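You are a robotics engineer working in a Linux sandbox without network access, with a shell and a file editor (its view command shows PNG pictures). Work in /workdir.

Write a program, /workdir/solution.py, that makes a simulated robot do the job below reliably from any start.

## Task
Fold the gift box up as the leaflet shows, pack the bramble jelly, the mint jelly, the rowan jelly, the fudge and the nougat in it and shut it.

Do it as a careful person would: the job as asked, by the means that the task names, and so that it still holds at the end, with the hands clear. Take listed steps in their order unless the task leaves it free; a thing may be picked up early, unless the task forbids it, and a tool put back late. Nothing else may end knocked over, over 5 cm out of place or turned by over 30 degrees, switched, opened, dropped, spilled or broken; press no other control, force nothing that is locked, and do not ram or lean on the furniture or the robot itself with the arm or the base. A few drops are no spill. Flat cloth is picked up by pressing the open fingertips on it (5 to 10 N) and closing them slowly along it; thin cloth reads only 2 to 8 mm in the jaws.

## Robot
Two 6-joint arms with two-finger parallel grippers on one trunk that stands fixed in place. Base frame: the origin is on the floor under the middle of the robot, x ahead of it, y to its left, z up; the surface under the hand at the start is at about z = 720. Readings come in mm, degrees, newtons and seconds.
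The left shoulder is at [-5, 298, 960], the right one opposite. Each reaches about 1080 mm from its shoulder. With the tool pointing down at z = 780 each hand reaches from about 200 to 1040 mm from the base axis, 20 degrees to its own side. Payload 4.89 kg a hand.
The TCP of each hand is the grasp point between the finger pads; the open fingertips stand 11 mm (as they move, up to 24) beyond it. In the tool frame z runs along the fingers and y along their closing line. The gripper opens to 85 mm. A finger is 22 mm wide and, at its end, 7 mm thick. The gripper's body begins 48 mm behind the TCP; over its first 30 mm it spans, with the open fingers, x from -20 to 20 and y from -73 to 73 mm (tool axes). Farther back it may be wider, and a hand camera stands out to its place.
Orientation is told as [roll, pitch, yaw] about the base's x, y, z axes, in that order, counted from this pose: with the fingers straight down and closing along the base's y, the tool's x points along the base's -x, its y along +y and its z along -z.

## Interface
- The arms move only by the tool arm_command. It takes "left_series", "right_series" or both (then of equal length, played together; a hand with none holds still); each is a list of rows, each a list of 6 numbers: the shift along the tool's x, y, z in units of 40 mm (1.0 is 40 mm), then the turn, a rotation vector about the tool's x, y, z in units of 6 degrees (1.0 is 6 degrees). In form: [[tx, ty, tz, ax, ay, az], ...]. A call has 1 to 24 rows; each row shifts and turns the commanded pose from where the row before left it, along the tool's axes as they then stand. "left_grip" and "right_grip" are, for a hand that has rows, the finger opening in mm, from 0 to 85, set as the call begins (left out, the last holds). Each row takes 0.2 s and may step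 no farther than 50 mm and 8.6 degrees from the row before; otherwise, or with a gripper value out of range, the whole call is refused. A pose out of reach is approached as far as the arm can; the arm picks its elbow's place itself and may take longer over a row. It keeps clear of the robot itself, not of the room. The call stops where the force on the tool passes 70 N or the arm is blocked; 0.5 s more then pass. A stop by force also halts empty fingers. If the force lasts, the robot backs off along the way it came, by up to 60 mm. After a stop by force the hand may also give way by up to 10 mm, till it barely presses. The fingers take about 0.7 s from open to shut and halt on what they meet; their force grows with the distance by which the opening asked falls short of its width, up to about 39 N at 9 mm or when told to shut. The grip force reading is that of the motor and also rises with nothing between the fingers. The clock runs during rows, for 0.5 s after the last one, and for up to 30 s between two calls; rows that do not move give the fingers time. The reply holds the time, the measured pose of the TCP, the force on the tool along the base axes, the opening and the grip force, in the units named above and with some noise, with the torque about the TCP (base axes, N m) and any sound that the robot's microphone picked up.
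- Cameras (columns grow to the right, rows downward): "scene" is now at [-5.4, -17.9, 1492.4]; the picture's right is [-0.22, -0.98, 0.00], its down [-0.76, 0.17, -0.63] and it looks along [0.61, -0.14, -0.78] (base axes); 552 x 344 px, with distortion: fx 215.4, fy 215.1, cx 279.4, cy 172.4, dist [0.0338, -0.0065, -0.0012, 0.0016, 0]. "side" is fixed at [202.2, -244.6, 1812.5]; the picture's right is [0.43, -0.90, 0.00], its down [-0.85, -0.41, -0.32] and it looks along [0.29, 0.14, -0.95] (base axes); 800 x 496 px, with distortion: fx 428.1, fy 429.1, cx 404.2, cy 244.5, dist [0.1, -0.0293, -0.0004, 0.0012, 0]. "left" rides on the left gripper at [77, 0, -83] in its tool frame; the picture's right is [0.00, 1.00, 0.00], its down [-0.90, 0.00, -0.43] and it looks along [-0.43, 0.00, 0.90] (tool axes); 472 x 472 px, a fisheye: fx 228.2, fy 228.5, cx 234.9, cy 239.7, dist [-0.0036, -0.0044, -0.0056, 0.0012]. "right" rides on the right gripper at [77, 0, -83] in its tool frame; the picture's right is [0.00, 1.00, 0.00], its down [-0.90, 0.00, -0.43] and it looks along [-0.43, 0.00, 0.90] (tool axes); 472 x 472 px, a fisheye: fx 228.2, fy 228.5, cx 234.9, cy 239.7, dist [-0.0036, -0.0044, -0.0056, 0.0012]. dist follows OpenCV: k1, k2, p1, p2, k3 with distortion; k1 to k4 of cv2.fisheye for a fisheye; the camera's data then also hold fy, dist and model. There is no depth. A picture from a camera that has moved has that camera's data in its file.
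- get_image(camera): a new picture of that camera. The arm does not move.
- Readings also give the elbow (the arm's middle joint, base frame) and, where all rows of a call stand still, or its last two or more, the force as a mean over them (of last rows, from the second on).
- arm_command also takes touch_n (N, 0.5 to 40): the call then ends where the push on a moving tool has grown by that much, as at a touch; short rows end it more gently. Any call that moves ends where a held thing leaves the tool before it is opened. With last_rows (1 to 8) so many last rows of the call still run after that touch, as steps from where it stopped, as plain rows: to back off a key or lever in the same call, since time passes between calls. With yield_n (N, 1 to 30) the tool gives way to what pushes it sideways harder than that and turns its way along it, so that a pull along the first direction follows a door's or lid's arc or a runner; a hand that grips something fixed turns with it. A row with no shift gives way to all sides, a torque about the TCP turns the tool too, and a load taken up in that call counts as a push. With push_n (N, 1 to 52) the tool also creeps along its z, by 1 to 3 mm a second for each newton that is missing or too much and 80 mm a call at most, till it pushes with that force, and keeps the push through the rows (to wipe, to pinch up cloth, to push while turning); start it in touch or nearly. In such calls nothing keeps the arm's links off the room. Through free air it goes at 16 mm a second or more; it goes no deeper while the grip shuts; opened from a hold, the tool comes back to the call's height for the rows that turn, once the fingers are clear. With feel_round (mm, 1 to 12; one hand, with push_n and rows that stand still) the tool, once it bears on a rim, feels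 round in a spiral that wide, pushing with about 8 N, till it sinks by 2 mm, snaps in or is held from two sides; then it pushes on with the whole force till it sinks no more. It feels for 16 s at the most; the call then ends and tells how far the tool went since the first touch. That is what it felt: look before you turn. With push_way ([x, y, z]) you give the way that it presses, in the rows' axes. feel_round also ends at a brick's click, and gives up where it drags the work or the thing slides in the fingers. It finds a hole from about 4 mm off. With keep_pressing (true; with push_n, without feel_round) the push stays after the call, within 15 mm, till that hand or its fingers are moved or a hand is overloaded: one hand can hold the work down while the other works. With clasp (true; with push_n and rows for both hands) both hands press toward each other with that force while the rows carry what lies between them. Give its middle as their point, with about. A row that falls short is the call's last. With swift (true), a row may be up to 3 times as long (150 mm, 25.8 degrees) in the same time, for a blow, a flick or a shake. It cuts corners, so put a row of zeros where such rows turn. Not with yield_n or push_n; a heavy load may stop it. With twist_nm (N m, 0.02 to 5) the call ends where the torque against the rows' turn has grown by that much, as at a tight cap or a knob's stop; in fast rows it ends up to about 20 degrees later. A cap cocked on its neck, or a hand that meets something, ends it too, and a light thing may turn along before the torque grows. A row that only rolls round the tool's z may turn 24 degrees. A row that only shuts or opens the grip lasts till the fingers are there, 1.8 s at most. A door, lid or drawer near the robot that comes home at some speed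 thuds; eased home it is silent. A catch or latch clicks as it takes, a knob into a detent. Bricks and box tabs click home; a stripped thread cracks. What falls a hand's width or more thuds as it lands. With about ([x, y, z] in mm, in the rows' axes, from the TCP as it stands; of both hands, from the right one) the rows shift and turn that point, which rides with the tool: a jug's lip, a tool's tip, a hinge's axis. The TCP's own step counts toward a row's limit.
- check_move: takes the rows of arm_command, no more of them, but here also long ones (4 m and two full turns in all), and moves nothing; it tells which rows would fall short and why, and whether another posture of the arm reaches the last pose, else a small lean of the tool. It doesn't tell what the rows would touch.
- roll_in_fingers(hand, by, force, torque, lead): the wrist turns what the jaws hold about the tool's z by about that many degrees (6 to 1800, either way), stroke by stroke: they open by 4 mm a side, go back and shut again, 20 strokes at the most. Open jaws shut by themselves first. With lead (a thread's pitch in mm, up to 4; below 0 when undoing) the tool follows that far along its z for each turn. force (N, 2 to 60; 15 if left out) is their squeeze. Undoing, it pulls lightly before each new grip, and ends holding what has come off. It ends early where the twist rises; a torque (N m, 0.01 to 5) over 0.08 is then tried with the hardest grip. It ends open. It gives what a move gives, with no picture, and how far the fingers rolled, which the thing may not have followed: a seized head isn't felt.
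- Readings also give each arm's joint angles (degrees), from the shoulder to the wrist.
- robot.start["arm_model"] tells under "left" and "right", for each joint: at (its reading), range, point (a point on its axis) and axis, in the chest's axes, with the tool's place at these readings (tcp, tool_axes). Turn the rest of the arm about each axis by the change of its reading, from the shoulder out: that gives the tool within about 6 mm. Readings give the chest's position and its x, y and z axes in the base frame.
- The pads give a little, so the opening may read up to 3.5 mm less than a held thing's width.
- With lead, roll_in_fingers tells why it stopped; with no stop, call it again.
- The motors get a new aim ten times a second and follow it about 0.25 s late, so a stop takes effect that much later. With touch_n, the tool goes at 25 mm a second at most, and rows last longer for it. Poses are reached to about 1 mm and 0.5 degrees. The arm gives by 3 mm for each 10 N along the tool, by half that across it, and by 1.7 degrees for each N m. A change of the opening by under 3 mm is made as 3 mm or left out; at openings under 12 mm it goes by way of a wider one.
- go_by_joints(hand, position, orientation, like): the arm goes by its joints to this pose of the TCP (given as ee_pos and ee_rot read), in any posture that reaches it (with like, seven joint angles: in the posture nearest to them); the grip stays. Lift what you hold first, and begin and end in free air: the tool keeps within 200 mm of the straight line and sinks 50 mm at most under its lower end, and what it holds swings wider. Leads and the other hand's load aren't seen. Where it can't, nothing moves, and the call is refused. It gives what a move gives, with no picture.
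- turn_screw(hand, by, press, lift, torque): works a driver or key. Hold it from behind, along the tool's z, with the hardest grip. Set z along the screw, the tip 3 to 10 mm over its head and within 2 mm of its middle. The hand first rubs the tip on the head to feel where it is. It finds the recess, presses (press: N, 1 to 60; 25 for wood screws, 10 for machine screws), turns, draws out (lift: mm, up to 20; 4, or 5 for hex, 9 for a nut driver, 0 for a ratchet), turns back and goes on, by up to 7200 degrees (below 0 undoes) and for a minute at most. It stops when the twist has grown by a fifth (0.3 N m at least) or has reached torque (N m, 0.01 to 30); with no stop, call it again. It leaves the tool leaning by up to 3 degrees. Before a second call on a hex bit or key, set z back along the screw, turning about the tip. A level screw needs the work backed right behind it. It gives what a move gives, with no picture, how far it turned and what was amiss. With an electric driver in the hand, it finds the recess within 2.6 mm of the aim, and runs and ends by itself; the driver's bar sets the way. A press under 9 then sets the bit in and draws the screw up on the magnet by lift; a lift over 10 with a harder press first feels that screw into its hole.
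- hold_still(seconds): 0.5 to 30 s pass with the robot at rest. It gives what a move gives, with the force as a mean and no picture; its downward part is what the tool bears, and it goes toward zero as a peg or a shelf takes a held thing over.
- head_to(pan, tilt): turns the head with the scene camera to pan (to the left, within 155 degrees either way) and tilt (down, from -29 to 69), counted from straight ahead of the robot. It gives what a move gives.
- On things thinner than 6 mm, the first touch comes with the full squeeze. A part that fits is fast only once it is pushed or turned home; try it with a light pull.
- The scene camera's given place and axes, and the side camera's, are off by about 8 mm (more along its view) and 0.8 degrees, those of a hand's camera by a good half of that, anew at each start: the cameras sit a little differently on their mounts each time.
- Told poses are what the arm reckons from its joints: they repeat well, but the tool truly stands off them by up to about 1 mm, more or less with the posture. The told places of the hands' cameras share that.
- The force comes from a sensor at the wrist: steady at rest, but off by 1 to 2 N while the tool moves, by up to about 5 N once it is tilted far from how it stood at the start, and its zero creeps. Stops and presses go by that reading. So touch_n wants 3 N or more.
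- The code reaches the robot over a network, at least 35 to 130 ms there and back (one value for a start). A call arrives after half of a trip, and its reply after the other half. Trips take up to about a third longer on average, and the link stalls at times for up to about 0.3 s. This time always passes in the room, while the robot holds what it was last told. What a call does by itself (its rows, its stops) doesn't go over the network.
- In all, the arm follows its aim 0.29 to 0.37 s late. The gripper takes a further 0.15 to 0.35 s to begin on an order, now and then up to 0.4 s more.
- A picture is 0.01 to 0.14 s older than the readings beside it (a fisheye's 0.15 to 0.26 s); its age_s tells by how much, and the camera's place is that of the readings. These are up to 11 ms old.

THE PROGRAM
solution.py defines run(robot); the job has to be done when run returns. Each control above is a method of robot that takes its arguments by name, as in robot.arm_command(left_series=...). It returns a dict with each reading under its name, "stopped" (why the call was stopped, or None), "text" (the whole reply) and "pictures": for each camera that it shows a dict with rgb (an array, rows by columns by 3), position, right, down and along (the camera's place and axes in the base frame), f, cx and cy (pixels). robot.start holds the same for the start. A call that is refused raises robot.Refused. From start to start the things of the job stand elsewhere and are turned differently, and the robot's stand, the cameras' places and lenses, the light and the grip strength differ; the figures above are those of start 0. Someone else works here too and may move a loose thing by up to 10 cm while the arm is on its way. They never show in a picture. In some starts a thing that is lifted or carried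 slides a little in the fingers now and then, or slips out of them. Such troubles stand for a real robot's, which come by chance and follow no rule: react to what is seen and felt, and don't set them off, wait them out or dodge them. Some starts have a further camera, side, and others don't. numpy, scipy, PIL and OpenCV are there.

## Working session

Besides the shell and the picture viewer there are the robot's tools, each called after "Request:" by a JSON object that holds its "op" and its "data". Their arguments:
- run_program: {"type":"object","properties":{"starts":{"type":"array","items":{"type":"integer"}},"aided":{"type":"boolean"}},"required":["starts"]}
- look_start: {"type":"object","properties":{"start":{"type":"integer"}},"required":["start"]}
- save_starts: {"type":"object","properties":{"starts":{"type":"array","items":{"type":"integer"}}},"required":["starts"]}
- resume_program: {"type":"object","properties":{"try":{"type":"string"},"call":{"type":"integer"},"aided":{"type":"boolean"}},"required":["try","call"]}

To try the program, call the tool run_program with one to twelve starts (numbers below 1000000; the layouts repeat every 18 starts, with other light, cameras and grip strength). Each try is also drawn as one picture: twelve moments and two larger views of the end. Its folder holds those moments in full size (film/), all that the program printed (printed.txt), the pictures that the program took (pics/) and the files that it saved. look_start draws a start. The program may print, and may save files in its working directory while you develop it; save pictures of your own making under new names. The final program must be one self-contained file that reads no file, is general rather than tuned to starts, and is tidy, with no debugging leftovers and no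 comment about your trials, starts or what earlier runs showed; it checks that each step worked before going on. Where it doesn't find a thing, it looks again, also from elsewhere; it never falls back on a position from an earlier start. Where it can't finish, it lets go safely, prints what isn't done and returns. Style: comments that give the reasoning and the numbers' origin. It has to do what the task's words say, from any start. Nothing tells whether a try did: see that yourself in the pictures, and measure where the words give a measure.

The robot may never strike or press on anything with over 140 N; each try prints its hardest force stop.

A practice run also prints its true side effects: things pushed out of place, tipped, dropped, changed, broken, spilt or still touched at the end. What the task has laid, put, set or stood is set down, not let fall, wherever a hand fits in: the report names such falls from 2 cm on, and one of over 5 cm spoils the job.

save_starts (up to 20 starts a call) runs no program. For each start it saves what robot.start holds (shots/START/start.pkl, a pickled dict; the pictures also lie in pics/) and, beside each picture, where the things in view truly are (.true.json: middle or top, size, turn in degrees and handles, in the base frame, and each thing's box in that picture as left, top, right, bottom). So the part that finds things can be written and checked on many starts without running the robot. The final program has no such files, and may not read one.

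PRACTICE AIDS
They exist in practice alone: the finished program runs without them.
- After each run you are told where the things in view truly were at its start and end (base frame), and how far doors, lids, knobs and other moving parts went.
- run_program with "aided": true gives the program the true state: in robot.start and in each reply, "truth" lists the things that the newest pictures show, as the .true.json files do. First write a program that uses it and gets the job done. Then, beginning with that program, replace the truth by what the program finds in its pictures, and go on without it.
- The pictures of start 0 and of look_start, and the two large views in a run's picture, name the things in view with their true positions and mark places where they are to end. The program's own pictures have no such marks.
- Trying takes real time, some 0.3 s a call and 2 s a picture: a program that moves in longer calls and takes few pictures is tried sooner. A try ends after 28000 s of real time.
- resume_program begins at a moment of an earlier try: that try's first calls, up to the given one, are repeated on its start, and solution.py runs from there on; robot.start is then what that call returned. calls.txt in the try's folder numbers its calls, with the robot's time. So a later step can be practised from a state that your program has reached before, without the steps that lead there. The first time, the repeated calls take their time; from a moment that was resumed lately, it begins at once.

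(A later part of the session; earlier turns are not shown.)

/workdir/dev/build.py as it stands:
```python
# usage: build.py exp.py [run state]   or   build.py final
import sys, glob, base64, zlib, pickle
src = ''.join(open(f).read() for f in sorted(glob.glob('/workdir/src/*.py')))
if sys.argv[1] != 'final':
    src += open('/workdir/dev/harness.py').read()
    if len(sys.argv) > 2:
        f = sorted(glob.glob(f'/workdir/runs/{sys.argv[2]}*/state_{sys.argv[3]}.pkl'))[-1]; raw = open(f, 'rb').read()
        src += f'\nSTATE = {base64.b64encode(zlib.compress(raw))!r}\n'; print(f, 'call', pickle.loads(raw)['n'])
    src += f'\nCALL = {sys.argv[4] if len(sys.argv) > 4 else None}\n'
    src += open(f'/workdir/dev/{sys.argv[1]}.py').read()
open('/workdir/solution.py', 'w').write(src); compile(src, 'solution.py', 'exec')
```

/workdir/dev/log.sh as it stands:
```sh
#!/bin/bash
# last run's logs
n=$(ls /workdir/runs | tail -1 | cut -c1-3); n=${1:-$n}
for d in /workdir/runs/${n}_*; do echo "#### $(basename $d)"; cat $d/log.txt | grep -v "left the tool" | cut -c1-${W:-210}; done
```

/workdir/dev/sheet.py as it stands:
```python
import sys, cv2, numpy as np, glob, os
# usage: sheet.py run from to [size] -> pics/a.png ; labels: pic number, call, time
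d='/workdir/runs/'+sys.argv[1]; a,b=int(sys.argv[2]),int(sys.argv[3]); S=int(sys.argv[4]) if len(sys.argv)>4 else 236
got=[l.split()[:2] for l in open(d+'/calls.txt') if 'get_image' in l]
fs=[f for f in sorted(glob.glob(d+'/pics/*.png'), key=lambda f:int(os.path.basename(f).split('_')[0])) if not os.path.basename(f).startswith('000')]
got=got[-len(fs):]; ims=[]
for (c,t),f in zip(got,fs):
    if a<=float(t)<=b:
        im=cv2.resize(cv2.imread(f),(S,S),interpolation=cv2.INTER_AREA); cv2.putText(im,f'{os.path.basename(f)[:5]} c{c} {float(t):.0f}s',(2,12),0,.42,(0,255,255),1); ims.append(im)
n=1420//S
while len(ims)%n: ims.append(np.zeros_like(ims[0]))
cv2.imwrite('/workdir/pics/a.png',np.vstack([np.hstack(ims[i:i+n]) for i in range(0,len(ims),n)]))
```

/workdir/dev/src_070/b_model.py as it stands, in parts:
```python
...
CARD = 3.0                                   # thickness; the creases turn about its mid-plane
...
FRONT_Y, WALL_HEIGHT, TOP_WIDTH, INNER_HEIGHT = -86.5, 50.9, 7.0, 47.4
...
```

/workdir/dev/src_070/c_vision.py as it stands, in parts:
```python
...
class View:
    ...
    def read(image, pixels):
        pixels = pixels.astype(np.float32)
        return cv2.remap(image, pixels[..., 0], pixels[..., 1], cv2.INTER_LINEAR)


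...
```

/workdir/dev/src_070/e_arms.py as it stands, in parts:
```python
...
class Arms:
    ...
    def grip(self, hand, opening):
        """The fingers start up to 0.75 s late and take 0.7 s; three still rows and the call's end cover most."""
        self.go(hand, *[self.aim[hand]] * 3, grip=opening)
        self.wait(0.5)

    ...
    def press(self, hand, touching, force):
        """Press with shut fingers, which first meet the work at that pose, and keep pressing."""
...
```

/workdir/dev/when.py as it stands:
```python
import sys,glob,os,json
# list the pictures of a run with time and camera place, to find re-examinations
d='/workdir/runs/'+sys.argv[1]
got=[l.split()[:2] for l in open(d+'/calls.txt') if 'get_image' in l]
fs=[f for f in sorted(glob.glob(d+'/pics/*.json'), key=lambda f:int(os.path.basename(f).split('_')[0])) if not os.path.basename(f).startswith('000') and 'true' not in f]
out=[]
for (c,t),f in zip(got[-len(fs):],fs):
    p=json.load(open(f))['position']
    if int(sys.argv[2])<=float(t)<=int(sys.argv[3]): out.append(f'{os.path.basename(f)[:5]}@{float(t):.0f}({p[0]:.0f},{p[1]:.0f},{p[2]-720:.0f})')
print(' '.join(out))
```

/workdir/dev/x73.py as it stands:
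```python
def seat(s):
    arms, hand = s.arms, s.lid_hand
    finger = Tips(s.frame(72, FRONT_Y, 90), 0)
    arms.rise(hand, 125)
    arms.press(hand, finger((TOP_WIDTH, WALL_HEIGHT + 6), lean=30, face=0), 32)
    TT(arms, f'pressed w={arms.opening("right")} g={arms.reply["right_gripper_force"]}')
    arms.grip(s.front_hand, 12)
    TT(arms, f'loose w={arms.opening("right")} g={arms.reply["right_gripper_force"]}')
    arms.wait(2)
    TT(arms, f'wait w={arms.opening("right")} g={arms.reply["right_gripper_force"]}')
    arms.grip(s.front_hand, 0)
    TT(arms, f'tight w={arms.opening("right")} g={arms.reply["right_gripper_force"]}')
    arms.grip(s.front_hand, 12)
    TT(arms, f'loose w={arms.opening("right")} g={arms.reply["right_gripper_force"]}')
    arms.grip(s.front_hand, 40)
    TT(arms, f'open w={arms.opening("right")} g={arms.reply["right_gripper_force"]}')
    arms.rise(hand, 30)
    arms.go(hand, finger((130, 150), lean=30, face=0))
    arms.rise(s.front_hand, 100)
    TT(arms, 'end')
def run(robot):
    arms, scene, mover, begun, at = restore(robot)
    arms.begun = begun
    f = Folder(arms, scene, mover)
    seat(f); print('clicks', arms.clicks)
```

Request:
{"op": "resume_program", "data": {"try": "072_start409", "call": 286, "aided": true}}

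```text
start 409: the program crashed; ended at 477 s after 3 calls; force stops 0; side effects: gift box front is still touched; gift box roll is still touched; gift box inner is still touched; picture: runs/073_start409/film.png
truly, at the start (base frame, mm): gift box middle [712.0, -84.0, 721.0], turned -2.0 degrees; bramble jelly middle [566.0, -392.0, 741.0], turned 47.0 degrees; gift box inside top [712.0, -83.0, 723.0], turned -2.0 degrees; mint jelly middle [852.0, -454.0, 741.0], turned -39.0 degrees; rowan jelly middle [759.0, -348.0, 741.0], turned 115.0 degrees; fudge middle [606.0, 310.0, 732.0], turned -125.0 degrees; nougat middle [900.0, 342.0, 732.0], turned 74.0 degrees; gift box left lid wing middle [608.0, 142.0, 721.0], turned to 0.0 degrees (shut 90.0, open 0.0); gift box lid flap middle [723.0, 237.0, 721.0], turned to 0.0 degrees (shut 90.0, open 0.0); gift box lid middle [720.0, 135.0, 721.0], turned to 0.0 degrees (shut 90.0, open 0.0); gift box left back ear middle [594.0, 31.0, 721.0], turned to 0.0 degrees (shut 90.0, open 0.0); gift box inner wall middle [706.0, -254.0, 721.0], turned to -0.0 degrees (shut 90.0, open 0.0); gift box back wall middle [716.0, 28.0, 721.0], turned to -0.0 degrees (shut 90.0, open 0.0); gift box wall top middle [707.0, -226.0, 721.0], turned to -0.0 degrees (shut 90.0, open 0.0); gift box left front ear middle [586.0, -193.0, 721.0], turned to -0.0 degrees (shut 90.0, open 0.0); gift box front wall middle [708.0, -197.0, 721.0], turned to -0.0 degrees (shut 90.0, open 0.0)
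truly, at the end (base frame, mm): gift box middle [716.0, -71.0, 722.0], turned -1.0 degrees; bramble jelly middle [566.0, -392.0, 741.0], turned 47.0 degrees; gift box inside top [716.0, -70.0, 724.0], turned -1.0 degrees; mint jelly middle [852.0, -454.0, 741.0], turned -39.0 degrees; rowan jelly middle [759.0, -348.0, 741.0], turned 115.0 degrees; fudge middle [598.0, 378.0, 732.0], turned -126.0 degrees; nougat middle [900.0, 342.0, 732.0], turned 74.0 degrees; gift box inner wall middle [715.0, -152.0, 751.0], turned to 119.3 degrees (shut 90.0, open 0.0); gift box front wall middle [715.0, -158.0, 748.0], turned to 90.5 degrees (shut 90.0, open 0.0); gift box wall top middle [715.0, -155.0, 775.0], turned to 60.2 degrees (shut 90.0, open 0.0); gift box left front ear middle [647.0, -154.0, 749.0], turned to 90.0 degrees (shut 90.0, open 0.0); gift box right side middle [813.0, -73.0, 748.0], turned to 88.0 degrees (shut 90.0, open 0.0); gift box left side middle [618.0, -70.0, 749.0], turned to 88.0 degrees (shut 90.0, open 0.0); gift box right back ear middle [786.0, 13.0, 749.0], turned to 85.5 degrees (shut 90.0, open 0.0); gift box left back ear middle [648.0, 13.0, 750.0], turned to 88.3 degrees (shut 90.0, open 0.0); gift box back wall middle [717.0, 41.0, 723.0], turned to -0.4 degrees (shut 90.0, open 0.0)
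truly, parts that move: gift box left lid wing turns from 90 (shut) to 0 (open) degrees: 0 at the start, 0 to 0 on the way, 0 at the end; gift box lid flap turns from 90 (shut) to 0 (open) degrees: 0 at the start, 0 to 0 on the way, 0 at the end; gift box lid turns from 90 (shut) to 0 (open) degrees: 0 at the start, 0 to 0 on the way, 0 at the end; gift box left back ear turns from 90 (shut) to 0 (open) degrees: 0 at the start, 0 to 88.3 on the way, 88.3 at the end; gift box inner wall turns from 90 (shut) to 0 (open) degrees: -0 at the start, -0 to 119.6 on the way, 119.3 at the end; gift box back wall turns from 90 (shut) to 0 (open) degrees: -0 at the start, -0.6 to -0 on the way, -0.4 at the end; gift box wall top turns from 90 (shut) to 0 (open) degrees: -0 at the start, -0 to 60.2 on the way, 60.2 at the end; gift box left front ear turns from 90 (shut) to 0 (open) degrees: -0 at the start, -0 to 95.6 on the way, 90 at the end
Traceback (most recent call last):
  File "solution.py", line 1999, in run
    seat(f); print('clicks', arms.clicks)
    ~~~~^^^
  File "solution.py", line 1979, in seat
    arms.press(hand, finger((TOP_WIDTH, WALL_HEIGHT + 6), lean=30, face=0), 32)
    ~~~~~~~~~~^^^^^^^^^^^^^^^^^^^^^^^^^^^^^^^^^^^^^^^^^^^^^^^^^^^^^^^^^^^^^^^^^
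  File "solution.py", line 819, in press
    self.lower(hand, shifted(touching, 7 * Z))
    ~~~~~~~~~~^^^^^^^^^^^^^^^^^^^^^^^^^^^^^^^^
  File "solution.py", line 814, in lower
    raise Trouble('a hand met something on its way down')
<run_path>.Trouble: a hand met something on its way down
```

```bash
cd /workdir && python3 dev/build.py final; W=230 bash dev/log.sh
```

```text
#### 073_start409
   [289] seat:1979>press:819>lower:813 stopped in row 7 (left hand): TOUCH
```

```bash
cd /workdir && sed -i 's/WALL_HEIGHT + 6/WALL_HEIGHT + 11/' dev/x73.py && python3 dev/build.py x73 071_start409 5 286
```

```text
/workdir/runs/071_start409/state_5.pkl call 231
```

Request:
{"op": "resume_program", "data": {"try": "072_start409", "call": 286, "aided": true}}

```text
start 409: the program ran to its end; ended at 504 s after 34 calls; force stops 0; side effects: none; picture: runs/074_start409/film.png
truly, at the start (base frame, mm): gift box middle [712.0, -84.0, 721.0], turned -2.0 degrees; bramble jelly middle [566.0, -392.0, 741.0], turned 47.0 degrees; gift box inside top [712.0, -83.0, 723.0], turned -2.0 degrees; mint jelly middle [852.0, -454.0, 741.0], turned -39.0 degrees; rowan jelly middle [759.0, -348.0, 741.0], turned 115.0 degrees; fudge middle [606.0, 310.0, 732.0], turned -125.0 degrees; nougat middle [900.0, 342.0, 732.0], turned 74.0 degrees; gift box left lid wing middle [608.0, 142.0, 721.0], turned to 0.0 degrees (shut 90.0, open 0.0); gift box lid flap middle [723.0, 237.0, 721.0], turned to 0.0 degrees (shut 90.0, open 0.0); gift box lid middle [720.0, 135.0, 721.0], turned to 0.0 degrees (shut 90.0, open 0.0); gift box left back ear middle [594.0, 31.0, 721.0], turned to 0.0 degrees (shut 90.0, open 0.0); gift box inner wall middle [706.0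, -254.0, 721.0], turned to -0.0 degrees (shut 90.0, open 0.0); gift box back wall middle [716.0, 28.0, 721.0], turned to -0.0 degrees (shut 90.0, open 0.0); gift box wall top middle [707.0, -226.0, 721.0], turned to -0.0 degrees (shut 90.0, open 0.0); gift box left front ear middle [586.0, -193.0, 721.0], turned to -0.0 degrees (shut 90.0, open 0.0); gift box front wall middle [708.0, -197.0, 721.0], turned to -0.0 degrees (shut 90.0, open 0.0)
truly, at the end (base frame, mm): gift box middle [716.0, -72.0, 722.0], turned -1.0 degrees; bramble jelly middle [566.0, -392.0, 741.0], turned 47.0 degrees; gift box inside top [716.0, -71.0, 723.0], turned -1.0 degrees; mint jelly middle [852.0, -454.0, 741.0], turned -39.0 degrees; rowan jelly middle [759.0, -348.0, 741.0], turned 115.0 degrees; fudge middle [598.0, 378.0, 732.0], turned -126.0 degrees; nougat middle [900.0, 342.0, 732.0], turned 74.0 degrees; gift box wall top middle [715.0, -156.0, 773.0], turned to 88.8 degrees (shut 90.0, open 0.0); gift box inner wall middle [715.0, -152.0, 748.0], turned to 90.4 degrees (shut 90.0, open 0.0); gift box front wall middle [715.0, -159.0, 747.0], turned to 89.4 degrees (shut 90.0, open 0.0); gift box right back ear middle [786.0, 12.0, 748.0], turned to 85.5 degrees (shut 90.0, open 0.0); gift box right side middle [813.0, -74.0, 747.0], turned to 89.1 degrees (shut 90.0, open 0.0); gift box right front ear middle [782.0, -157.0, 747.0], turned to 89.6 degrees (shut 90.0, open 0.0); gift box left side middle [619.0, -71.0, 747.0], turned to 89.1 degrees (shut 90.0, open 0.0); gift box back wall middle [717.0, 40.0, 722.0], turned to -0.2 degrees (shut 90.0, open 0.0); gift box left back ear middle [649.0, 13.0, 748.0], turned to 88.3 degrees (shut 90.0, open 0.0)
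truly, parts that move: gift box left lid wing turns from 90 (shut) to 0 (open) degrees: 0 at the start, 0 to 0 on the way, 0 at the end; gift box lid flap turns from 90 (shut) to 0 (open) degrees: 0 at the start, 0 to 0 on the way, 0 at the end; gift box lid turns from 90 (shut) to 0 (open) degrees: 0 at the start, 0 to 0 on the way, 0 at the end; gift box left back ear turns from 90 (shut) to 0 (open) degrees: 0 at the start, 0 to 88.3 on the way, 88.3 at the end; gift box inner wall turns from 90 (shut) to 0 (open) degrees: -0 at the start, -0 to 119.6 on the way, 90.4 at the end; gift box back wall turns from 90 (shut) to 0 (open) degrees: -0 at the start, -0.8 to -0 on the way, -0.2 at the end; gift box wall top turns from 90 (shut) to 0 (open) degrees: -0 at the start, -0 to 88.8 on the way, 88.8 at the end; gift box left front ear turns from 90 (shut) to 0 (open) degrees: -0 at the start, -0 to 90 on the way, 89.6 at the end
```

```bash
cd /workdir && python3 dev/build.py final; W=230 bash dev/log.sh
```

```text
#### 074_start409
   TT[296] pressed w=9.2 g=34.9 LS=88.0 RS=88.0 LFE=89.9 RFE=89.9 LBE=88.3 RBE=85.5 FW=90.4 WT=61.5 IW=118.1 lF[-0.5  2.8 31.7] rF[ 3.1 -0.2 -7.1]
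   TT[300] loose w=12.0 g=0.0 LS=88.3 RS=88.3 LFE=89.6 RFE=89.6 LBE=88.3 RBE=85.5 FW=89.8 WT=69.7 IW=108.6 lF[-0.4  3.2 30.1] rF[ 0.3  0.6 -0.3]
   TT[303] wait w=12.0 g=0.2 LS=88.3 RS=88.3 LFE=89.6 RFE=89.6 LBE=88.3 RBE=85.5 FW=89.8 WT=69.7 IW=108.5 lF[ 0.   3.2 29.5] rF[ 0.9  0.6 -0.1]
   TT[307] tight w=9.2 g=35.0 LS=88.5 RS=88.5 LFE=89.6 RFE=89.6 LBE=88.3 RBE=85.5 FW=90.0 WT=74.0 IW=106.2 lF[ 0.2  3.6 29.1] rF[ 0.2 -0.4  1. ]
   [308] seat:1987>grip:794 heard: click, click
   TT[311] loose w=12.0 g=0.3 LS=88.9 RS=88.9 LFE=89.6 RFE=89.6 LBE=88.3 RBE=85.5 FW=89.5 WT=84.8 IW=94.3 lF[ 0.6  2.8 27.3] rF[ 0.6 -0.1 -0.2]
   TT[315] open w=40.0 g=0.1 LS=89.1 RS=89.1 LFE=89.6 RFE=89.6 LBE=88.3 RBE=85.5 FW=89.5 WT=88.4 IW=90.9 lF[ 1.   2.9 26.7] rF[ 0.6  0.3 -0.4]
   TT[320] end LS=89.1 RS=89.1 LFE=89.6 RFE=89.6 LBE=88.3 RBE=85.5 FW=89.4 WT=88.8 IW=90.4 lF[ 0.9  0.2 -1.4] rF[0.1 0.5 0.6]
clicks 2
```

```bash
cd /workdir && python3 - <<'E'
p='src/h_fold.py'
s=open(p).read()
old="""        arms.press(hand, finger((TOP_WIDTH, WALL_HEIGHT + 6), lean=30, face=0), 32)
        arms.grip(self.front_hand, 40)
"""
new="""        # While the tabs are out, the top slants and the jaws lift it, so it may stand 8 over its final height.
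        arms.press(hand, finger((TOP_WIDTH, WALL_HEIGHT + CARD + 8), lean=30, face=0), 32)
        for _ in range(5):
            # The inner wall can sink only in slack jaws, but then its tabs creep off their slots.
            arms.grip(self.front_hand, 12)
            if arms.clicks:
                break
            arms.grip(self.front_hand, 0)
        arms.grip(self.front_hand, 40)
"""
assert old in s
open(p,'w').write(s.replace(old,new))
E
python3 dev/build.py final; python3 dev/when.py 071_start400 30 260; echo; python3 dev/when.py 071_start405 640 900; python3 dev/sheet.py 071_start400 30 200 280
```

```text
028_l@33(675,154,243) 029_r@34(676,-38,244) 033_l@38(608,228,293) 034_r@38(608,-110,293) 041_r@51(604,-221,202) 061_r@79(583,-394,201) 067_r@85(555,-150,201) 078_l@98(519,419,351) 079_r@98(520,-422,351) 084_r@106(524,-206,223) 088_r@110(605,-103,222) 092_r@115(685,-204,223) 095_r@118(605,-308,222) 101_r@129(567,-201,200) 121_r@156(695,-402,202) 127_r@163(860,-180,180) 145_r@191(824,-298,180) 150_l@196(538,250,216) 151_r@197(658,29,217) 155_l@200(537,251,216) 156_r@200(658,30,217) 170_l@218(537,250,110) 171_r@218(658,30,109) 174_l@222(568,219,110) 175_r@222(644,-19,109) 178_l@226(604,183,110) 179_r@227(629,-67,109) 183_l@230(637,147,110) 184_r@230(614,-101,109) 187_l@233(643,143,110) 188_r@233(607,-105,109) 192_l@238(705,100,276) 193_r@238(708,-236,276) 201_l@249(660,5,91) 202_r@249(708,-236,277)

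394_l@670(789,142,227) 395_r@671(662,35,97) 411_l@712(744,311,226) 412_r@712(663,34,97) 416_l@720(709,105,278) 417_r@720(704,-229,273) 422_r@728(784,-341,199) 432_l@742(521,421,352) 433_r@742(524,-420,350) 437_r@749(750,-408,220) 440_r@753(830,-307,220) 443_r@757(860,-408,220) 446_r@760(829,-508,219) 451_r@771(793,-408,198) 461_l@786(646,401,362) 462_r@786(605,-60,200) 471_r@802(605,-60,204) 476_r@809(701,-416,199) 486_l@824(646,401,363) 487_r@824(661,-59,200) 496_r@840(661,-58,201) 501_r@846(881,-217,176) 518_r@874(826,-294,177) 523_r@880(841,-292,198) 532_l@895(646,400,362) 533_r@895(718,-59,198)
```

View /workdir/pics/a.png

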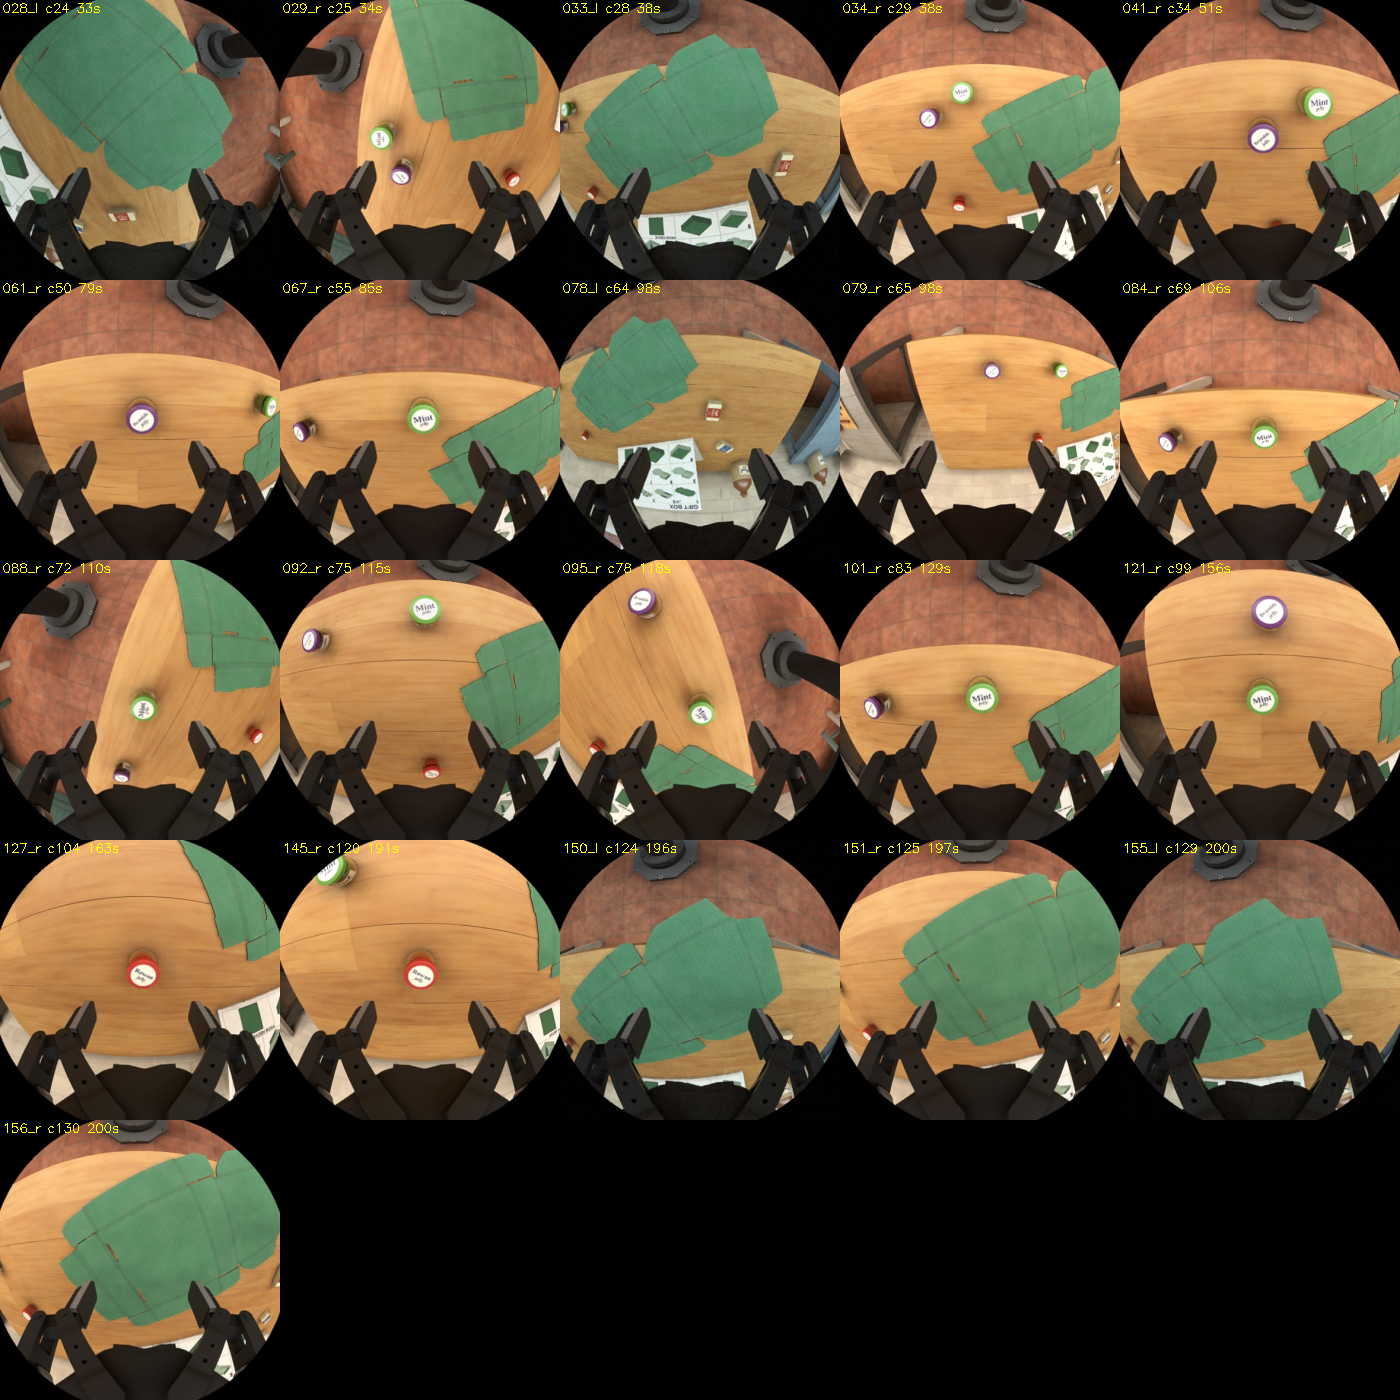

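```bash
cd /workdir && sed -n '/^def colour_masks/,$p' src/d_find.py
```

```text
def colour_masks(rgb):
    """Colour classes, by hue, saturation and value as measured once the wood is balanced to WOOD."""
    hue, strength, value = np.moveaxis(cv2.cvtColor(rgb / np.float32(255), cv2.COLOR_RGB2HSV), -1, 0)

    def band(low, high, least):
        return ((hue - low) % 360 < (high - low) % 360) & (strength > least) & (value > 0.22)

    return {'wood': band(25, 40, 0.42), 'card': band(116, 165, 0.22), 'pale': (strength < 0.36) & (value > 0.6),
            'red': band(345, 21, 0.38), 'purple': band(260, 345, 0.2), 'lime': band(62, 114, 0.25),
            'blue': band(200, 245, 0.2), 'maroon': band(300, 22, 0.15) & (value < 0.45),
            'cream': band(35.5, 62, 0) & (strength < 0.48),
            'seen': (value > 0.3) & ((strength > 0.25) | (value > 0.62))}


class Grid:
    """A map of a level plane; rows run along the base's x, columns along its y."""

    def __init__(self, low, high, cell):
        self.low, self.cell = np.array(low, float), cell
        self.points = np.stack(np.meshgrid(*(np.arange(a, b + 0.1, cell) for a, b in zip(low, high)),
                                           indexing='ij'), axis=-1).astype(float)

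    def masks(self, view, height):
        pixels = view.pixels(np.dstack([self.points, np.full(self.points.shape[:2], height)]))
        return colour_masks(view.read(view.balanced, pixels) * view.shows(pixels)[..., None])

    def read(self, image, points):
        cells = np.moveaxis((np.asarray(points, float)[..., :2] - self.low) / self.cell, -1, 0)
        return ndimage.map_coordinates(image, cells.reshape(2, -1), order=1, mode='nearest').reshape(cells.shape[1:])


def table_grid(cell):
    """All that the arms can reach in front of the robot, with a border."""
    return Grid((300, -800), (1250, 800), cell)


def stencil(size, cell, yaw):
    """Coordinates of a square of cells in a frame that is turned by yaw about its middle."""
    grid = Grid((-size, -size), (size, size), cell)
    return grid.points @ turn(Z, yaw)[:2, :2]


def mean_under(mask, shape):
    return cv2.filter2D(mask.astype(np.float32), -1, shape.astype(np.float32) / shape.sum(),
                        borderType=cv2.BORDER_CONSTANT)


def search_box(views, box, yaws):
    """The box's place to about 6 mm: its outline, as each camera would see it, slid over the card's colour."""
    grid, half = table_grid(6), 80
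    votes = [2. * masks['card'] - masks['seen'] for masks in (grid.masks(view, box['z']) for view in views)]
    best = 0, None
    for yaw in yaws:
        turned = box.but({'yaw': float(yaw)})
        outlines = [carry(frame, np.insert(panel.outline, 2, 0, axis=1))
                    for frame, panel in zip(turned.frames(), PANELS.values())]
        score = 0
        for view, vote in zip(views, votes):
            eye, inside = view.eye(), np.zeros((2 * half + 1,) * 2, np.uint8)
            for points in outlines:
                cast = eye + (points - eye) * ((eye[2] - box['z']) / np.maximum(eye[2] - points[:, 2:], 30))
                cells = (cast[:, :2] - (box['x'], box['y'])) / grid.cell + half
                cv2.fillPoly(inside, [cells[:, ::-1].round().astype(np.int32)], 1)
            border = cv2.dilate(inside, np.ones((7, 7), np.uint8)) - inside
            score = score + (mean_under(vote, inside) - mean_under(vote, border)) / len(views)
        if score.max() > best[0]:
            x, y = grid.points.reshape(-1, 2)[score.argmax()]
            best = score.max(), turned.but({'x': x, 'y': y})
    return best[1] if best[0] > 0.7 else None   # a perfect match that all views show scores 2


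def scan_crease(views, box, name, angles):
    """The box with that crease at the angle where its panels' edges find the most steps in the pictures."""
    def carried(panel):
        return panel == name or panel is not None and carried(PANELS[panel].parent)

    moving = np.array([carried(panel) for panel in PANELS])

    def score(angle):
        total = 0
        for view in views:
            index, _, _, _, found, covered = match_edges(view, box.but({name: angle}), 2.5)
            total += np.sum(np.where(found, 1, np.where(covered, 0, -0.5))[moving[EDGE_PANEL[index]]])
        return total

    return box.but({name: float(max(angles, key=score))})


def match_item(item, view, grid, floor_z, yaws):
    """The best match of the item's top: score from 0 to 1, place and yaw."""
    masks, best = grid.masks(view, floor_z + item.size[2]), (0, None, 0)
    if masks[item.colour].sum() * grid.cell ** 2 < 150:
        return best
    for yaw in [0] if item.is_jar else yaws:
        u, v = np.abs(np.moveaxis(stencil(48, grid.cell, yaw), -1, 0))
        if item.is_jar:
            reach = np.hypot(u, v)
            pale, coloured, around = reach < 16, (reach > 17) & (reach < 21.5), (reach > 17) & (reach < 27)
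        else:
            pale, coloured = (u > 21) & (u < 35) & (v < 21), (u < 20) & (v < 21)
            around = (u < 41) & (v < 27) & ((u > 36) | (v > 22))
        score = mean_under(masks[item.colour], coloured) * mean_under(masks['pale'], pale) * (
            1 - mean_under(masks['pale'], around))
        if score.max() > best[0]:
            best = float(score.max()), grid.points.reshape(-1, 2)[score.argmax()], float(yaw)
    return best


def find_item(item, views, floor_z):
    """Place and yaw of the upright item from the view that shows it best, or None."""
    found = []
    for view in views:
        score, place, yaw = match_item(item, view, table_grid(3), floor_z, range(0, 180, 15))
        if score > 0.1:
            score, place, yaw = match_item(item, view, Grid(place - 60, place + 60, 1), floor_z,
                                           np.arange(yaw - 12, yaw + 13, 2))
            found.append((score, place, yaw))
    if not found:
        return None
    score, place, yaw = max(found, key=lambda match: match[0])
    # A clear view of the item scores over 0.55. Red beside pale is common and scores up to 0.42,
    # and nobody shifts a thing by more than 100, so these two cases need the better match.
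    doubtful = item.colour == 'red' or item.frame is not None and np.linalg.norm(place - item.place) > 130
    return (place, yaw) if score > (0.47 if doubtful else 0.28) else None


def item_surface(item):
    """Points 6 mm apart on the item's opaque faces, their normals, and their look: 0 coloured, 1 pale, 2 either."""
    rows = []
    if item.is_jar:
        # Rings of the lid and of the jelly, as radius, height, upward part of the normal, and look.
        for radius, z, up, look in ((3, 21, 1, 1), (8, 21, 1, 1), (13, 21, 1, 1), (19, 21, 1, 0), (21.5, 19, 0, 0),
                                    (21.5, 14, 0, 0), (20, 12, -1, 0), *[(18, z, 0, 2) for z in (3, -3, -9, -15)],
                                    *[(radius, -17, -1, 0) for radius in (3, 9, 15)]):
            for out in map(heading, np.linspace(0, 360, round(radius), endpoint=False)):
                rows.append((*radius * out, z, *(1 - abs(up)) * out, up, look))
    else:
        for normal in (X, Y, Z, -X, -Y, -Z):
            spans = [[side * size / 2] if side else np.linspace(3 - size / 2, size / 2 - 3, round(size / 6))
                     for side, size in zip(normal, item.size)]
            rows += [(*point, *normal, not (normal[2] > 0 and abs(point[0]) < 20)) for point in product(*spans)]
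    rows = np.array(rows, np.float32)
    return rows[:, :3], rows[:, 3:6], rows[:, 6].astype(int)


def surface_votes(item, view, table, floor_z):
    """For each look of item_surface, a map of how far the picture speaks for it (1) or against it (-1)."""
    masks = table.grid.masks(view, floor_z)
    coloured = 1. * (masks[item.colour] | masks['maroon'] & (item.colour == 'purple'))   # bramble jelly is maroon
    pale = 1. * (masks['pale'] | masks['cream'])
    ground = masks['card'] | masks['wood'] & ~masks['cream']
    # Lettering and glare put pale into the coloured parts.
    votes = np.float32([coloured, pale - coloured, coloured + 0.7 * pale]) - ground
    # The floor counts for nothing, and neither does what the furniture may hide.
    cells = table.grid.points
    clear = [table.clearance(cells + (view.eye()[:2] - cells) * share) > 0 for share in (0.15, 0.3, 0.45)]
    return ndimage.gaussian_filter(votes * np.all([table.is_open(cells), *clear], axis=0), (0, 0.7, 0.7))


def find_fallen(item, views, table, box, others):
    """Score (up to 1) and frame of an item however it lies: the best of random poses, bred over 24 rounds."""
    random, grid, floor_z = np.random.default_rng(0), table.grid, box['z']
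    points, normals, looks = item_surface(item)
    votes = [surface_votes(item, view, table, floor_z) for view in views]

    def read(eye, vote, look, places):
        cast = eye[:2] + (places[..., :2] - eye[:2]) * (eye[2] - floor_z) / np.maximum(eye[2] - places[..., 2:], 30)
        cells = np.clip((cast - grid.low) / grid.cell, 0, np.array(vote.shape[1:]) - 1).round().astype(int)
        return vote[look, cells[..., 0], cells[..., 1]]

    def is_free(middles):
        return np.all([table.is_open(middles), *[
            np.any(np.abs(carry(np.linalg.inv(other.frame), middles)) > other.size / 2 + 8, axis=1)
            for other in others]], axis=0)

    def doubt(middles):
        return np.linalg.norm(middles[:, :2] - item.place, axis=1) / 2000

    def judge(middles, turns):
        """The area that agrees with the pictures less the area that doesn't, and the area that shows."""
        axes = np.swapaxes(turns.as_matrix(), 1, 2)
        places, outward, agreed, shown = points @ axes + middles[:, None], normals @ axes, 0, 0
        for view, vote in zip(views, votes):
            sight = view.eye() - middles
            facing = np.einsum('nij,nj->ni', outward, sight / np.linalg.norm(sight, axis=1, keepdims=True)).clip(0)
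            agreed += np.sum(facing * read(view.eye(), vote, looks, places), axis=1)
            shown += facing.sum(axis=1)
        return np.where(is_free(middles), agreed - doubt(middles) * shown, -np.inf), shown

    seeds = np.vstack([np.insert(grid.points[::3, ::3].reshape(-1, 2), 2, floor_z + z, axis=1) for z in (15, 35, 55)])
    seeds = seeds[is_free(seeds)]
    evidence = sum(read(view.eye(), vote, 2, seeds) for view, vote in zip(views, votes))
    chance = np.exp(15 * (evidence / len(views) - doubt(seeds)))
    middles = random.choice(seeds, 3000, p=chance / chance.sum())
    turns = Rotation.from_quat(random.normal(size=(3000, 4)))
    for spread in np.geomspace(1, 0.08, 24):
        # It lies on the table, or else on the box and its contents.
        resting = floor_z + np.max(turns.inv().apply(-Z) @ points.T, axis=1)
        middles[:, 2] = np.clip(middles[:, 2], resting, resting + 2 + 55 * (BLANK.distance(box, middles) < 1))
        score, shown = judge(middles, turns)
        best = np.argmax(score)
        frame, quality = pose(middles[best], turns[best].as_matrix()), score[best] / shown[best]
        # Parents are drawn from six groups by where their tops point, so that no way up dies out early.
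        tops = np.argmax(turns.apply(Z) @ np.vstack([np.eye(3), -np.eye(3)]).T, axis=1)
        parents = np.repeat([np.argsort(-np.where(tops == top, score, -np.inf))[:8] for top in range(6)], 16)
        noise = random.normal(size=(len(parents), 6)) * spread
        noise[::16] = 0
        middles = middles[parents] + 6 * noise[:, :3]
        turns = Rotation.from_rotvec(15 * noise[:, 3:], degrees=True) * turns[parents]
    return quality, squared(item, frame)


def squared(item, frame):
    """The frame set level if it nearly is, and a jar's turned about its axis till its y is level."""
    axes = frame[:3, :3]
    if item.is_jar:
        top = axes[:, 2]
        across = unit(np.cross(Z, top))
        axes = np.column_stack([np.cross(across, top), across, top])
    k = np.argmax(np.abs(axes[2]))
    if abs(axes[2, k]) > 0.95:
        axes = Rotation.align_vectors([Z * np.sign(axes[2, k])], [axes[:, k]])[0].as_matrix() @ axes
    return pose(frame[:3, 3], axes)


class Table:
    """The table's near edge, and how far each spot lies from the things that stand on it for good."""

    def __init__(self, views, box, items):
        self.grid = grid = table_grid(2)
        free = np.zeros(grid.points.shape[:2], bool)
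        for view in views:
            free |= ndimage.binary_opening(grid.masks(view, box['z'])['wood'], iterations=4)
        columns = free[:, free.sum(axis=0) * grid.cell > 200]
        if not columns.size:
            raise Trouble('the table is not in sight')
        depth = ndimage.uniform_filter1d(columns.astype(float), 17, axis=0)
        self.edge = grid.low[0] + grid.cell * np.median(np.argmax(depth > 0.5, axis=0))
        free |= BLANK.distance(box, grid.points) < 12
        for item in items:
            # What an item hides from the cameras is table too.
            free |= np.linalg.norm(grid.points - item.place, axis=-1) < item.radius + 12
        free |= grid.points[..., 0] < self.edge + 12
        taken = ndimage.binary_opening(~free, iterations=12, border_value=1)
        self.room = ndimage.distance_transform_edt(~taken) * grid.cell

    def clearance(self, points):
        return self.grid.read(self.room, points)

    def is_open(self, points):
        return (self.clearance(points) > 0) & (points[..., 0] > self.edge)


class Ground:
    """An area in the box's frame, made of polygons."""

    def __init__(self, polygons):
        self.grid = grid = Grid((-300, -350), (300, 500), 2)
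        inside = np.any([in_polygon(grid.points.reshape(-1, 2), np.array(polygon)) for polygon in polygons], axis=0)
        self.distances = ndimage.distance_transform_edt(~inside.reshape(grid.points.shape[:2])) * grid.cell

    def distance(self, box, points):
        """How far points lie outside it, up to 100 or so."""
        return self.grid.read(self.distances, (points[..., :2] - (box['x'], box['y'])) @ turn(Z, box['yaw'])[:2, :2])


BLANK = Ground([panel.outline for panel in PANELS.values()])
# Where the fingers come down beside the sides, the wings, and the blank's two ends.
FINGER_ROOM = Ground([[(-x, y0), (x, y0), (x, y1), (-x, y1)]
                      for x, y0, y1 in ((185, -75, 45), (172, 180, 300), (60, -232, 385))])
```

```bash
cd /workdir && cat src/f_look.py; sed -n '/    def back_wall/,$p' src/h_fold.py
```

```text
# ---------------------------------------------------------------- keeping track of the scene

PLACE_SPREAD = {'x': 15, 'y': 15, 'yaw': 4}
MOUNT_SPREAD = (5, 5, 5, 0.6, 0.6, 0.6)   # the stated error of a hand camera's mount


class Scene:
    """What the hand cameras have shown: the box, the items and the table."""

    def __init__(self, arms):
        self.arms = arms
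        self.cameras = {hand: Camera() for hand in HANDS}
        self.items = things_to_pack()
        self.box = self.table = self.calibration = None

    def level(self):
        """The table's height: as stated at first, then by sight, then by touch."""
        return self.box['z'] if self.box else 720

    def floor(self, place):
        """The height that a thing would stand on there."""
        if not self.box:
            return self.level()
        x, y, _ = carry(np.linalg.inv(self.box.frame()), (*place, 0))
        return self.level() + CARD * (abs(x) < SIDE_X and FRONT_Y < y < FLAP_Y)

    def look(self, *hands):
        self.arms.wait(0.5)   # pictures are up to 0.26 s old, and the arm lags by 0.37 s
        return [View(self.cameras[hand], self.arms.robot.get_image(camera=hand)['pictures'][hand])
                for hand in hands or HANDS]

    def look_from(self, x, y, apart, height, yaw=0, tilt=0):
        """Both hands look from mirrored poses to either side of (x, y)."""
        self.arms.move({hand: [pose((x, y + sign * apart, self.level() + height),
                                    turn(Y, tilt) @ turn(Z, sign * yaw) @ DOWN)]
                        for hand, sign in SIGN.items()}, dict.fromkeys(HANDS, 85))
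        return self.look()

    def look_around(self):
        """Pairs of views from high over the table; the first two pairs together show all of it."""
        self.arms.lift_both(self.level() + 150)
        for where in ((620, 0, 420, 300, 0, -20), (640, 0, 150, 300, 0, -15), (740, 0, 380, 330), (560, 0, 250, 330)):
            yield self.look_from(*where)

    def survey(self):
        """Find the blank, the items and the table, and calibrate both cameras on the blank's outline."""
        views = []
        for pair in self.look_around():
            views += pair
            if len(views) >= 4:
                self.box = search_box(views[-4:], Box(x=700, y=0, z=self.level(), yaw=0), range(-180, 180, 3))
                if len(self.spot(views, self.items)) == len(self.items) and self.box:
                    break
        if not self.box:
            raise Trouble('the blank is not in sight')
        # Turning and tilting the hands tells a shifted camera from a shifted blank.
        x, y = np.clip(carry(self.box.frame(), (0, 75, 0))[:2], (550, -60), (720, 60))
        near = []
        for dx, *where in ((-90, 150, 180, 0, -25), (0, 130, 160, -85, 0), (40, 130, 140, 0, 15),
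                           (-20, 170, 160, 75, 0), (-30, 170, 210, 0, 0)):
            near += self.look_from(x + dx, y, *where)
        self.box = self.calibrate(near, self.box, 5)
        self.spot(views + near[-2:], self.items)
        self.table = Table(views + near, self.box, self.found())

    def calibrate(self, views, box, z_spread):
        box, support = fit_box(views, box, {**PLACE_SPREAD, 'z': z_spread}, (12, 8, 4, 3, 2, 2), MOUNT_SPREAD)
        if share(support) < 0.5:
            raise Trouble('the blank does not keep to its outline')
        self.calibration = views, Box(box)
        return box

    def set_level(self, z):
        """A touch gives the table's height better than sight, and that improves the calibration."""
        views, box = self.calibration
        self.calibrate(views, box.but({'z': z}), 0.2)
        self.box['z'], self.calibration = z, None

    def found(self):
        return [item for item in self.items if item.frame is not None]

    def spot(self, views, items, slack=0):
        """Return those of the items that these views show upright, and note moves of over slack."""
        seen = []
        for item in items:
            match = find_item(item, views, self.level() + CARD / 2)
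            if match and (not self.table or match[0][0] > self.table.edge):
                place, yaw = match
                if item.frame is None or np.linalg.norm(place - item.place) >= slack:
                    item.stand(place, yaw, self.floor(place))
                seen.append(item)
        return seen

    def stands(self, item):
        return item.upright() and item.frame[2, 3] - item.size[2] / 2 < self.floor(item.place) + 8

    def seek(self, item):
        """Find an item roughly, anywhere on the table."""
        views = []
        for pair in self.look_around():
            views += pair
            if item in self.spot(pair, self.items, 8):
                return
            if item.lost and len(views) >= 4 and self.fit_item(item, views, 0.1):
                return
        raise Trouble(f'the {item.name} is not in sight')

    def others(self, item):
        return [other for other in self.found() if other is not item]

    def fit_item(self, item, views, least):
        score, frame = find_fallen(item, views, self.table, self.box, self.others(item))
        if score > least:
            item.frame = frame
        return score > least

    def examine(self, hand, item):
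        """Find out exactly how an item lies, from four sides as far as reach and furniture allow."""
        views, table = [], self.table
        for yaw, side in ((0, (-40, 0)), (-70, (-10, 30)), (0, (120, 0)), (70, (-10, -30))):
            spot = item.place + side
            while spot[0] > table.edge and (stretch(hand, spot) > REACH - 20 or table.clearance(spot) < 110):
                spot -= (10, 0)
            self.arms.go(hand, pose((*spot, self.level() + 140), turn(Z, yaw) @ DOWN), grip=85)
            views += self.look(hand)
        if BLANK.distance(self.box, item.place) < 20:
            with suppress(Trouble):   # these views needn't show enough of the box
                self.follow(views)
        self.spot(views, self.others(item), 4)
        if not self.fit_item(item, views, 0.2):
            raise Trouble(f'the {item.name} is no longer where it was')
        item.lost = False

    def follow(self, views, expected=None):
        """Bring the box up to date. Creases given an expected angle are searched for; the rest barely move."""
        expected = expected or {}
        start = self.box.but(expected)
        spreads = {**PLACE_SPREAD, **{name: 3 for name in CREASES if start[name]}, **dict.fromkeys(expected, 6)}

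        def fit(box):
            box, _ = fit_box(views, box, PLACE_SPREAD, (10, 5))
            for name in expected:
                box = scan_crease(views, box, name, range(0, 125, 4))
            box, support = fit_box(views, box, spreads, (4, 3, 2))
            return share(support), box

        # Shadows and fingers leave a right fit with a share of 0.4 to 0.8; a wrong one mostly has under 0.3.
        fits = [fit(start)]
        if fits[0][0] < 0.5:
            fits.append(fit(search_box(views, start, start['yaw'] + np.arange(-45, 46, 3)) or start))
        quality, box = max(fits, key=lambda result: result[0])
        if quality < 0.35:
            raise Trouble('the box does not look as it should')
        self.box = box

    def follow_lid(self, views):
        """The same, when the lid may stand at any angle. Returns its angle from flat; 180 is shut."""
        fits = []
        for wall in range(0, 91, 10):
            # The silhouette tells little more than the sum of the two angles; the edges then tell them apart.
            box = match_silhouette(views, self.box, [{'back wall': wall, 'lid': lid} for lid in range(0, 93, 3)])
            fits.append(fit_box(views, box, {**PLACE_SPREAD, 'back wall': 5, 'lid': 5}, (8, 4, 2)))
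        self.box, _ = max(fits, key=lambda fit: sum(2 * seen - due for seen, due in fit[1].values()))
        self.follow(views)
        return self.box['back wall'] + self.box['lid']


def share(support):
    """The part of the box's visible edge points that lie on a step in the pictures."""
    seen, due = np.sum(list(support.values()), axis=0)
    return seen / max(due, 30)
    def back_wall(self):
        """Crease the back wall. Only the shut lid can hold it up, so it is laid back for the next steps."""
        arms, scene, hand = self.arms, self.scene, self.lid_hand
        if 'back wall' not in self.begun:
            self.prepare()
        self.find_lid('back wall')
        self.hold(self.front_hand, Tips(self.frame(0, -35, -90), 0)((0, CARD), lean=20, face=-1), 25)
        if scene.box['back wall'] < 18:
            edge = FLAP_Y + FLAP_HEIGHT - BACK_Y
            tips = self.swing_lid_up(edge)
            arms.go(hand, *[tips(outer_face(angle, edge - 25), lean=40) for angle in range(95, 39, -5)],
                    tips((edge + 10, 150), lean=40))
            scene.follow_lid(scene.look())
            if scene.box['back wall'] < 18:   # it springs back to about 30
                raise Trouble('the back wall did not come up')
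        self.lay_lid_back()

    def lay_lid_back(self):
        """Push the lid down on the table again, while the other hand holds the tray."""
        arms, hand = self.arms, self.lid_hand
        finger = Tips(self.frame(0, BACK_Y, 90), 0, False)
        arms.go(hand, finger((280, 270)), finger((70, 270), face=0), grip=0)
        arms.go(hand, *[finger(135 * heading(angle) + (0, CARD), face=0) for angle in range(60, -1, -5)])
        arms.wait(self.DWELL)
        self.scene.box.update({'back wall': 3, 'lid': -1})   # about where they come to rest

    def wings_and_flap(self):
        """They are creased while the lid lies flat, since it then has the table to back it."""
        least = self.ON_LID
        self.prepare(least)
        self.pin(self.front_hand, 175, 25)
        for sx in (-1, 1):
            name = self.named(sx, 'wing')
            if self.scene.box[name] < least[name]:
                tips = Tips(self.frame(sx * WING_X, 240, 90 - 90 * sx), 44, sx < 0)
                self.fold_panel(self.lid_hand, name, tips, WING_HEIGHT - 1, 157)
        if self.scene.box['flap'] < least['flap']:
            self.fold_panel(self.lid_hand, 'flap', Tips(self.frame(0, FLAP_Y, 90), 50), FLAP_HEIGHT, 136)
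        self.verify(least)

    def check_contents(self):
        """Everything has to be seen in the tray before the lid hides it, and nothing may have been bent."""
        scene, mover = self.scene, self.mover
        for _ in range(4):
            views = self.overview()
            scene.follow(views, {name: scene.box[name] for name in self.ON_LID})
            seen = scene.spot(views, scene.items)
            for item in scene.items:
                item.lost |= item not in seen
            for item in scene.items:
                if item.lost:
                    mover.locate(item)
            missing = [item for item in scene.items if not mover.is_packed(item)]
            for item in missing:
                mover.pack(item)
            if any(scene.box[name] < angle - 2 for name, angle in self.ON_LID.items()):   # 2 for the sight's error
                self.wings_and_flap()
            elif not missing and not mover.make_room():
                return
        raise Trouble('things do not stay in their places')

    def on_lid(self, total, wall=90):
        """Shut fingers on the lid's outer face, when lid and back wall together have turned by total."""
        finger = Tips(self.frame(0, BACK_Y, 90), 0, False)
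        return finger(WALL_HEIGHT * heading(wall) + outer_face(total, 138), lean=np.interp(total, (100, 170), (40, 15)))

    def on_flap(self, total, inward=16):
        """Shut fingers on the flap's outer face, that far inside the front wall's crease.

        The wall takes up 9 of that; the rest covers the flap's slant and 4 of error in the box's place.
        """
        crease = CARD / 2 + WALL_HEIGHT + (FLAP_Y - LID_Y) * heading(total)[1]
        # Lower than 69 the leaning fingers would meet the front wall.
        return Tips(self.frame(0, FRONT_Y, -90), 0)((-inward, max(crease - 28, 69)), lean=35)

    def stand_lid_up(self, total):
        """Bring the lid upright, with the other hand holding the front wall down."""
        arms, scene, hand = self.arms, self.scene, self.lid_hand
        front = Tips(self.frame(0, FRONT_Y, -90), 0)
        self.hold(self.front_hand, front((0, WALL_HEIGHT + CARD), lean=20, face=0), 25)
        if total < 40:
            self.swing_lid_up(FLAP_Y - BACK_Y + CARD / 2)
        else:
            wall = scene.box['back wall']
            behind = self.on_lid(total - 15, wall - 5)
            arms.go(hand, shifted(behind, 120 * Z), grip=0)
            arms.lower(hand, behind)
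            arms.go(hand, *[self.on_lid(*angles) for angles in np.linspace((total - 15, wall - 5), (102, 90), 8)])
        if scene.follow_lid(scene.look()) < 85:
            raise Trouble('the lid did not come up')

    def tuck_flap(self):
        """Swing the lid over, with the other hand steering the flap in behind the front wall."""
        arms, hand, helper = self.arms, self.lid_hand, self.front_hand
        if not arms.go(hand, *[self.on_lid(total) for total in range(105, 136, 5)], grip=0):
            raise Trouble('the lid met something')
        arms.rise(helper, 8)
        arms.go(helper, self.on_flap(158, -35))
        arms.go(hand, *[self.on_lid(total) for total in (142, 148, 153, 158)])
        arms.go(helper, self.on_flap(158), step=5)
        totals = range(159, 170)
        if not arms.move({hand: [self.on_lid(total) for total in totals],
                          helper: [self.on_flap(total) for total in totals]}, touch_n=12):
            raise Trouble('the lid met something')
        arms.go(helper, self.on_flap(169, -40))

    def shut_lid(self):
        arms, scene, hand = self.arms, self.scene, self.lid_hand
        total = self.find_lid('lid')
        if total < 160:
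            self.stand_lid_up(total)
            self.tuck_flap()
        else:
            arms.go(hand, shifted(self.on_lid(160), 40 * Z), grip=0)
        # Flush is 180; the rest makes up for the arm's give under 15 N.
        arms.go(hand, *[self.on_lid(total) for total in np.arange(170, 183, 0.5)], touch_n=15)
        arms.wait(self.DWELL)
        arms.go(hand, shifted(arms.aim[hand], 25 * Z), step=2)
        scene.box.update({'left wing': 90, 'right wing': 90, 'flap': 90})
        views = self.overview()
        # Seen from above, a lid that is slightly ajar hides in the tray's outline; a low view shows it.
        arms.go(self.front_hand, tool_at(self.frame(), (-110, -90, 130), turn(Y, -30) @ DOWN))
        total = scene.follow_lid(views + scene.look(self.front_hand))
        arms.lift_both(scene.level() + 200)
        # A shut lid reads about 3 degrees under 180, as its edges sink behind the walls; 4 more allow for the fit.
        if total < 173:
            raise Trouble('the lid does not stay shut')
```

```bash
cd /workdir && python3 dev/build.py final && python3 dev/unused.py; awk 'length > 120' solution.py; diff solution.py dev/solution_070.py; cp solution.py dev/solution_075.py; rm -rf dev/src_075; cp -r src dev/src_075
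```

```text
unused def run
1661,1668c1661
<         # While the tabs are out, the top slants and the jaws lift it, so it may stand 8 over its final height.
<         arms.press(hand, finger((TOP_WIDTH, WALL_HEIGHT + CARD + 8), lean=30, face=0), 32)
<         for _ in range(5):
<             # The inner wall can sink only in slack jaws, but then its tabs creep off their slots.
<             arms.grip(self.front_hand, 12)
<             if arms.clicks:
<                 break
<             arms.grip(self.front_hand, 0)
---
>         arms.press(hand, finger((TOP_WIDTH, WALL_HEIGHT + 6), lean=30, face=0), 32)
```

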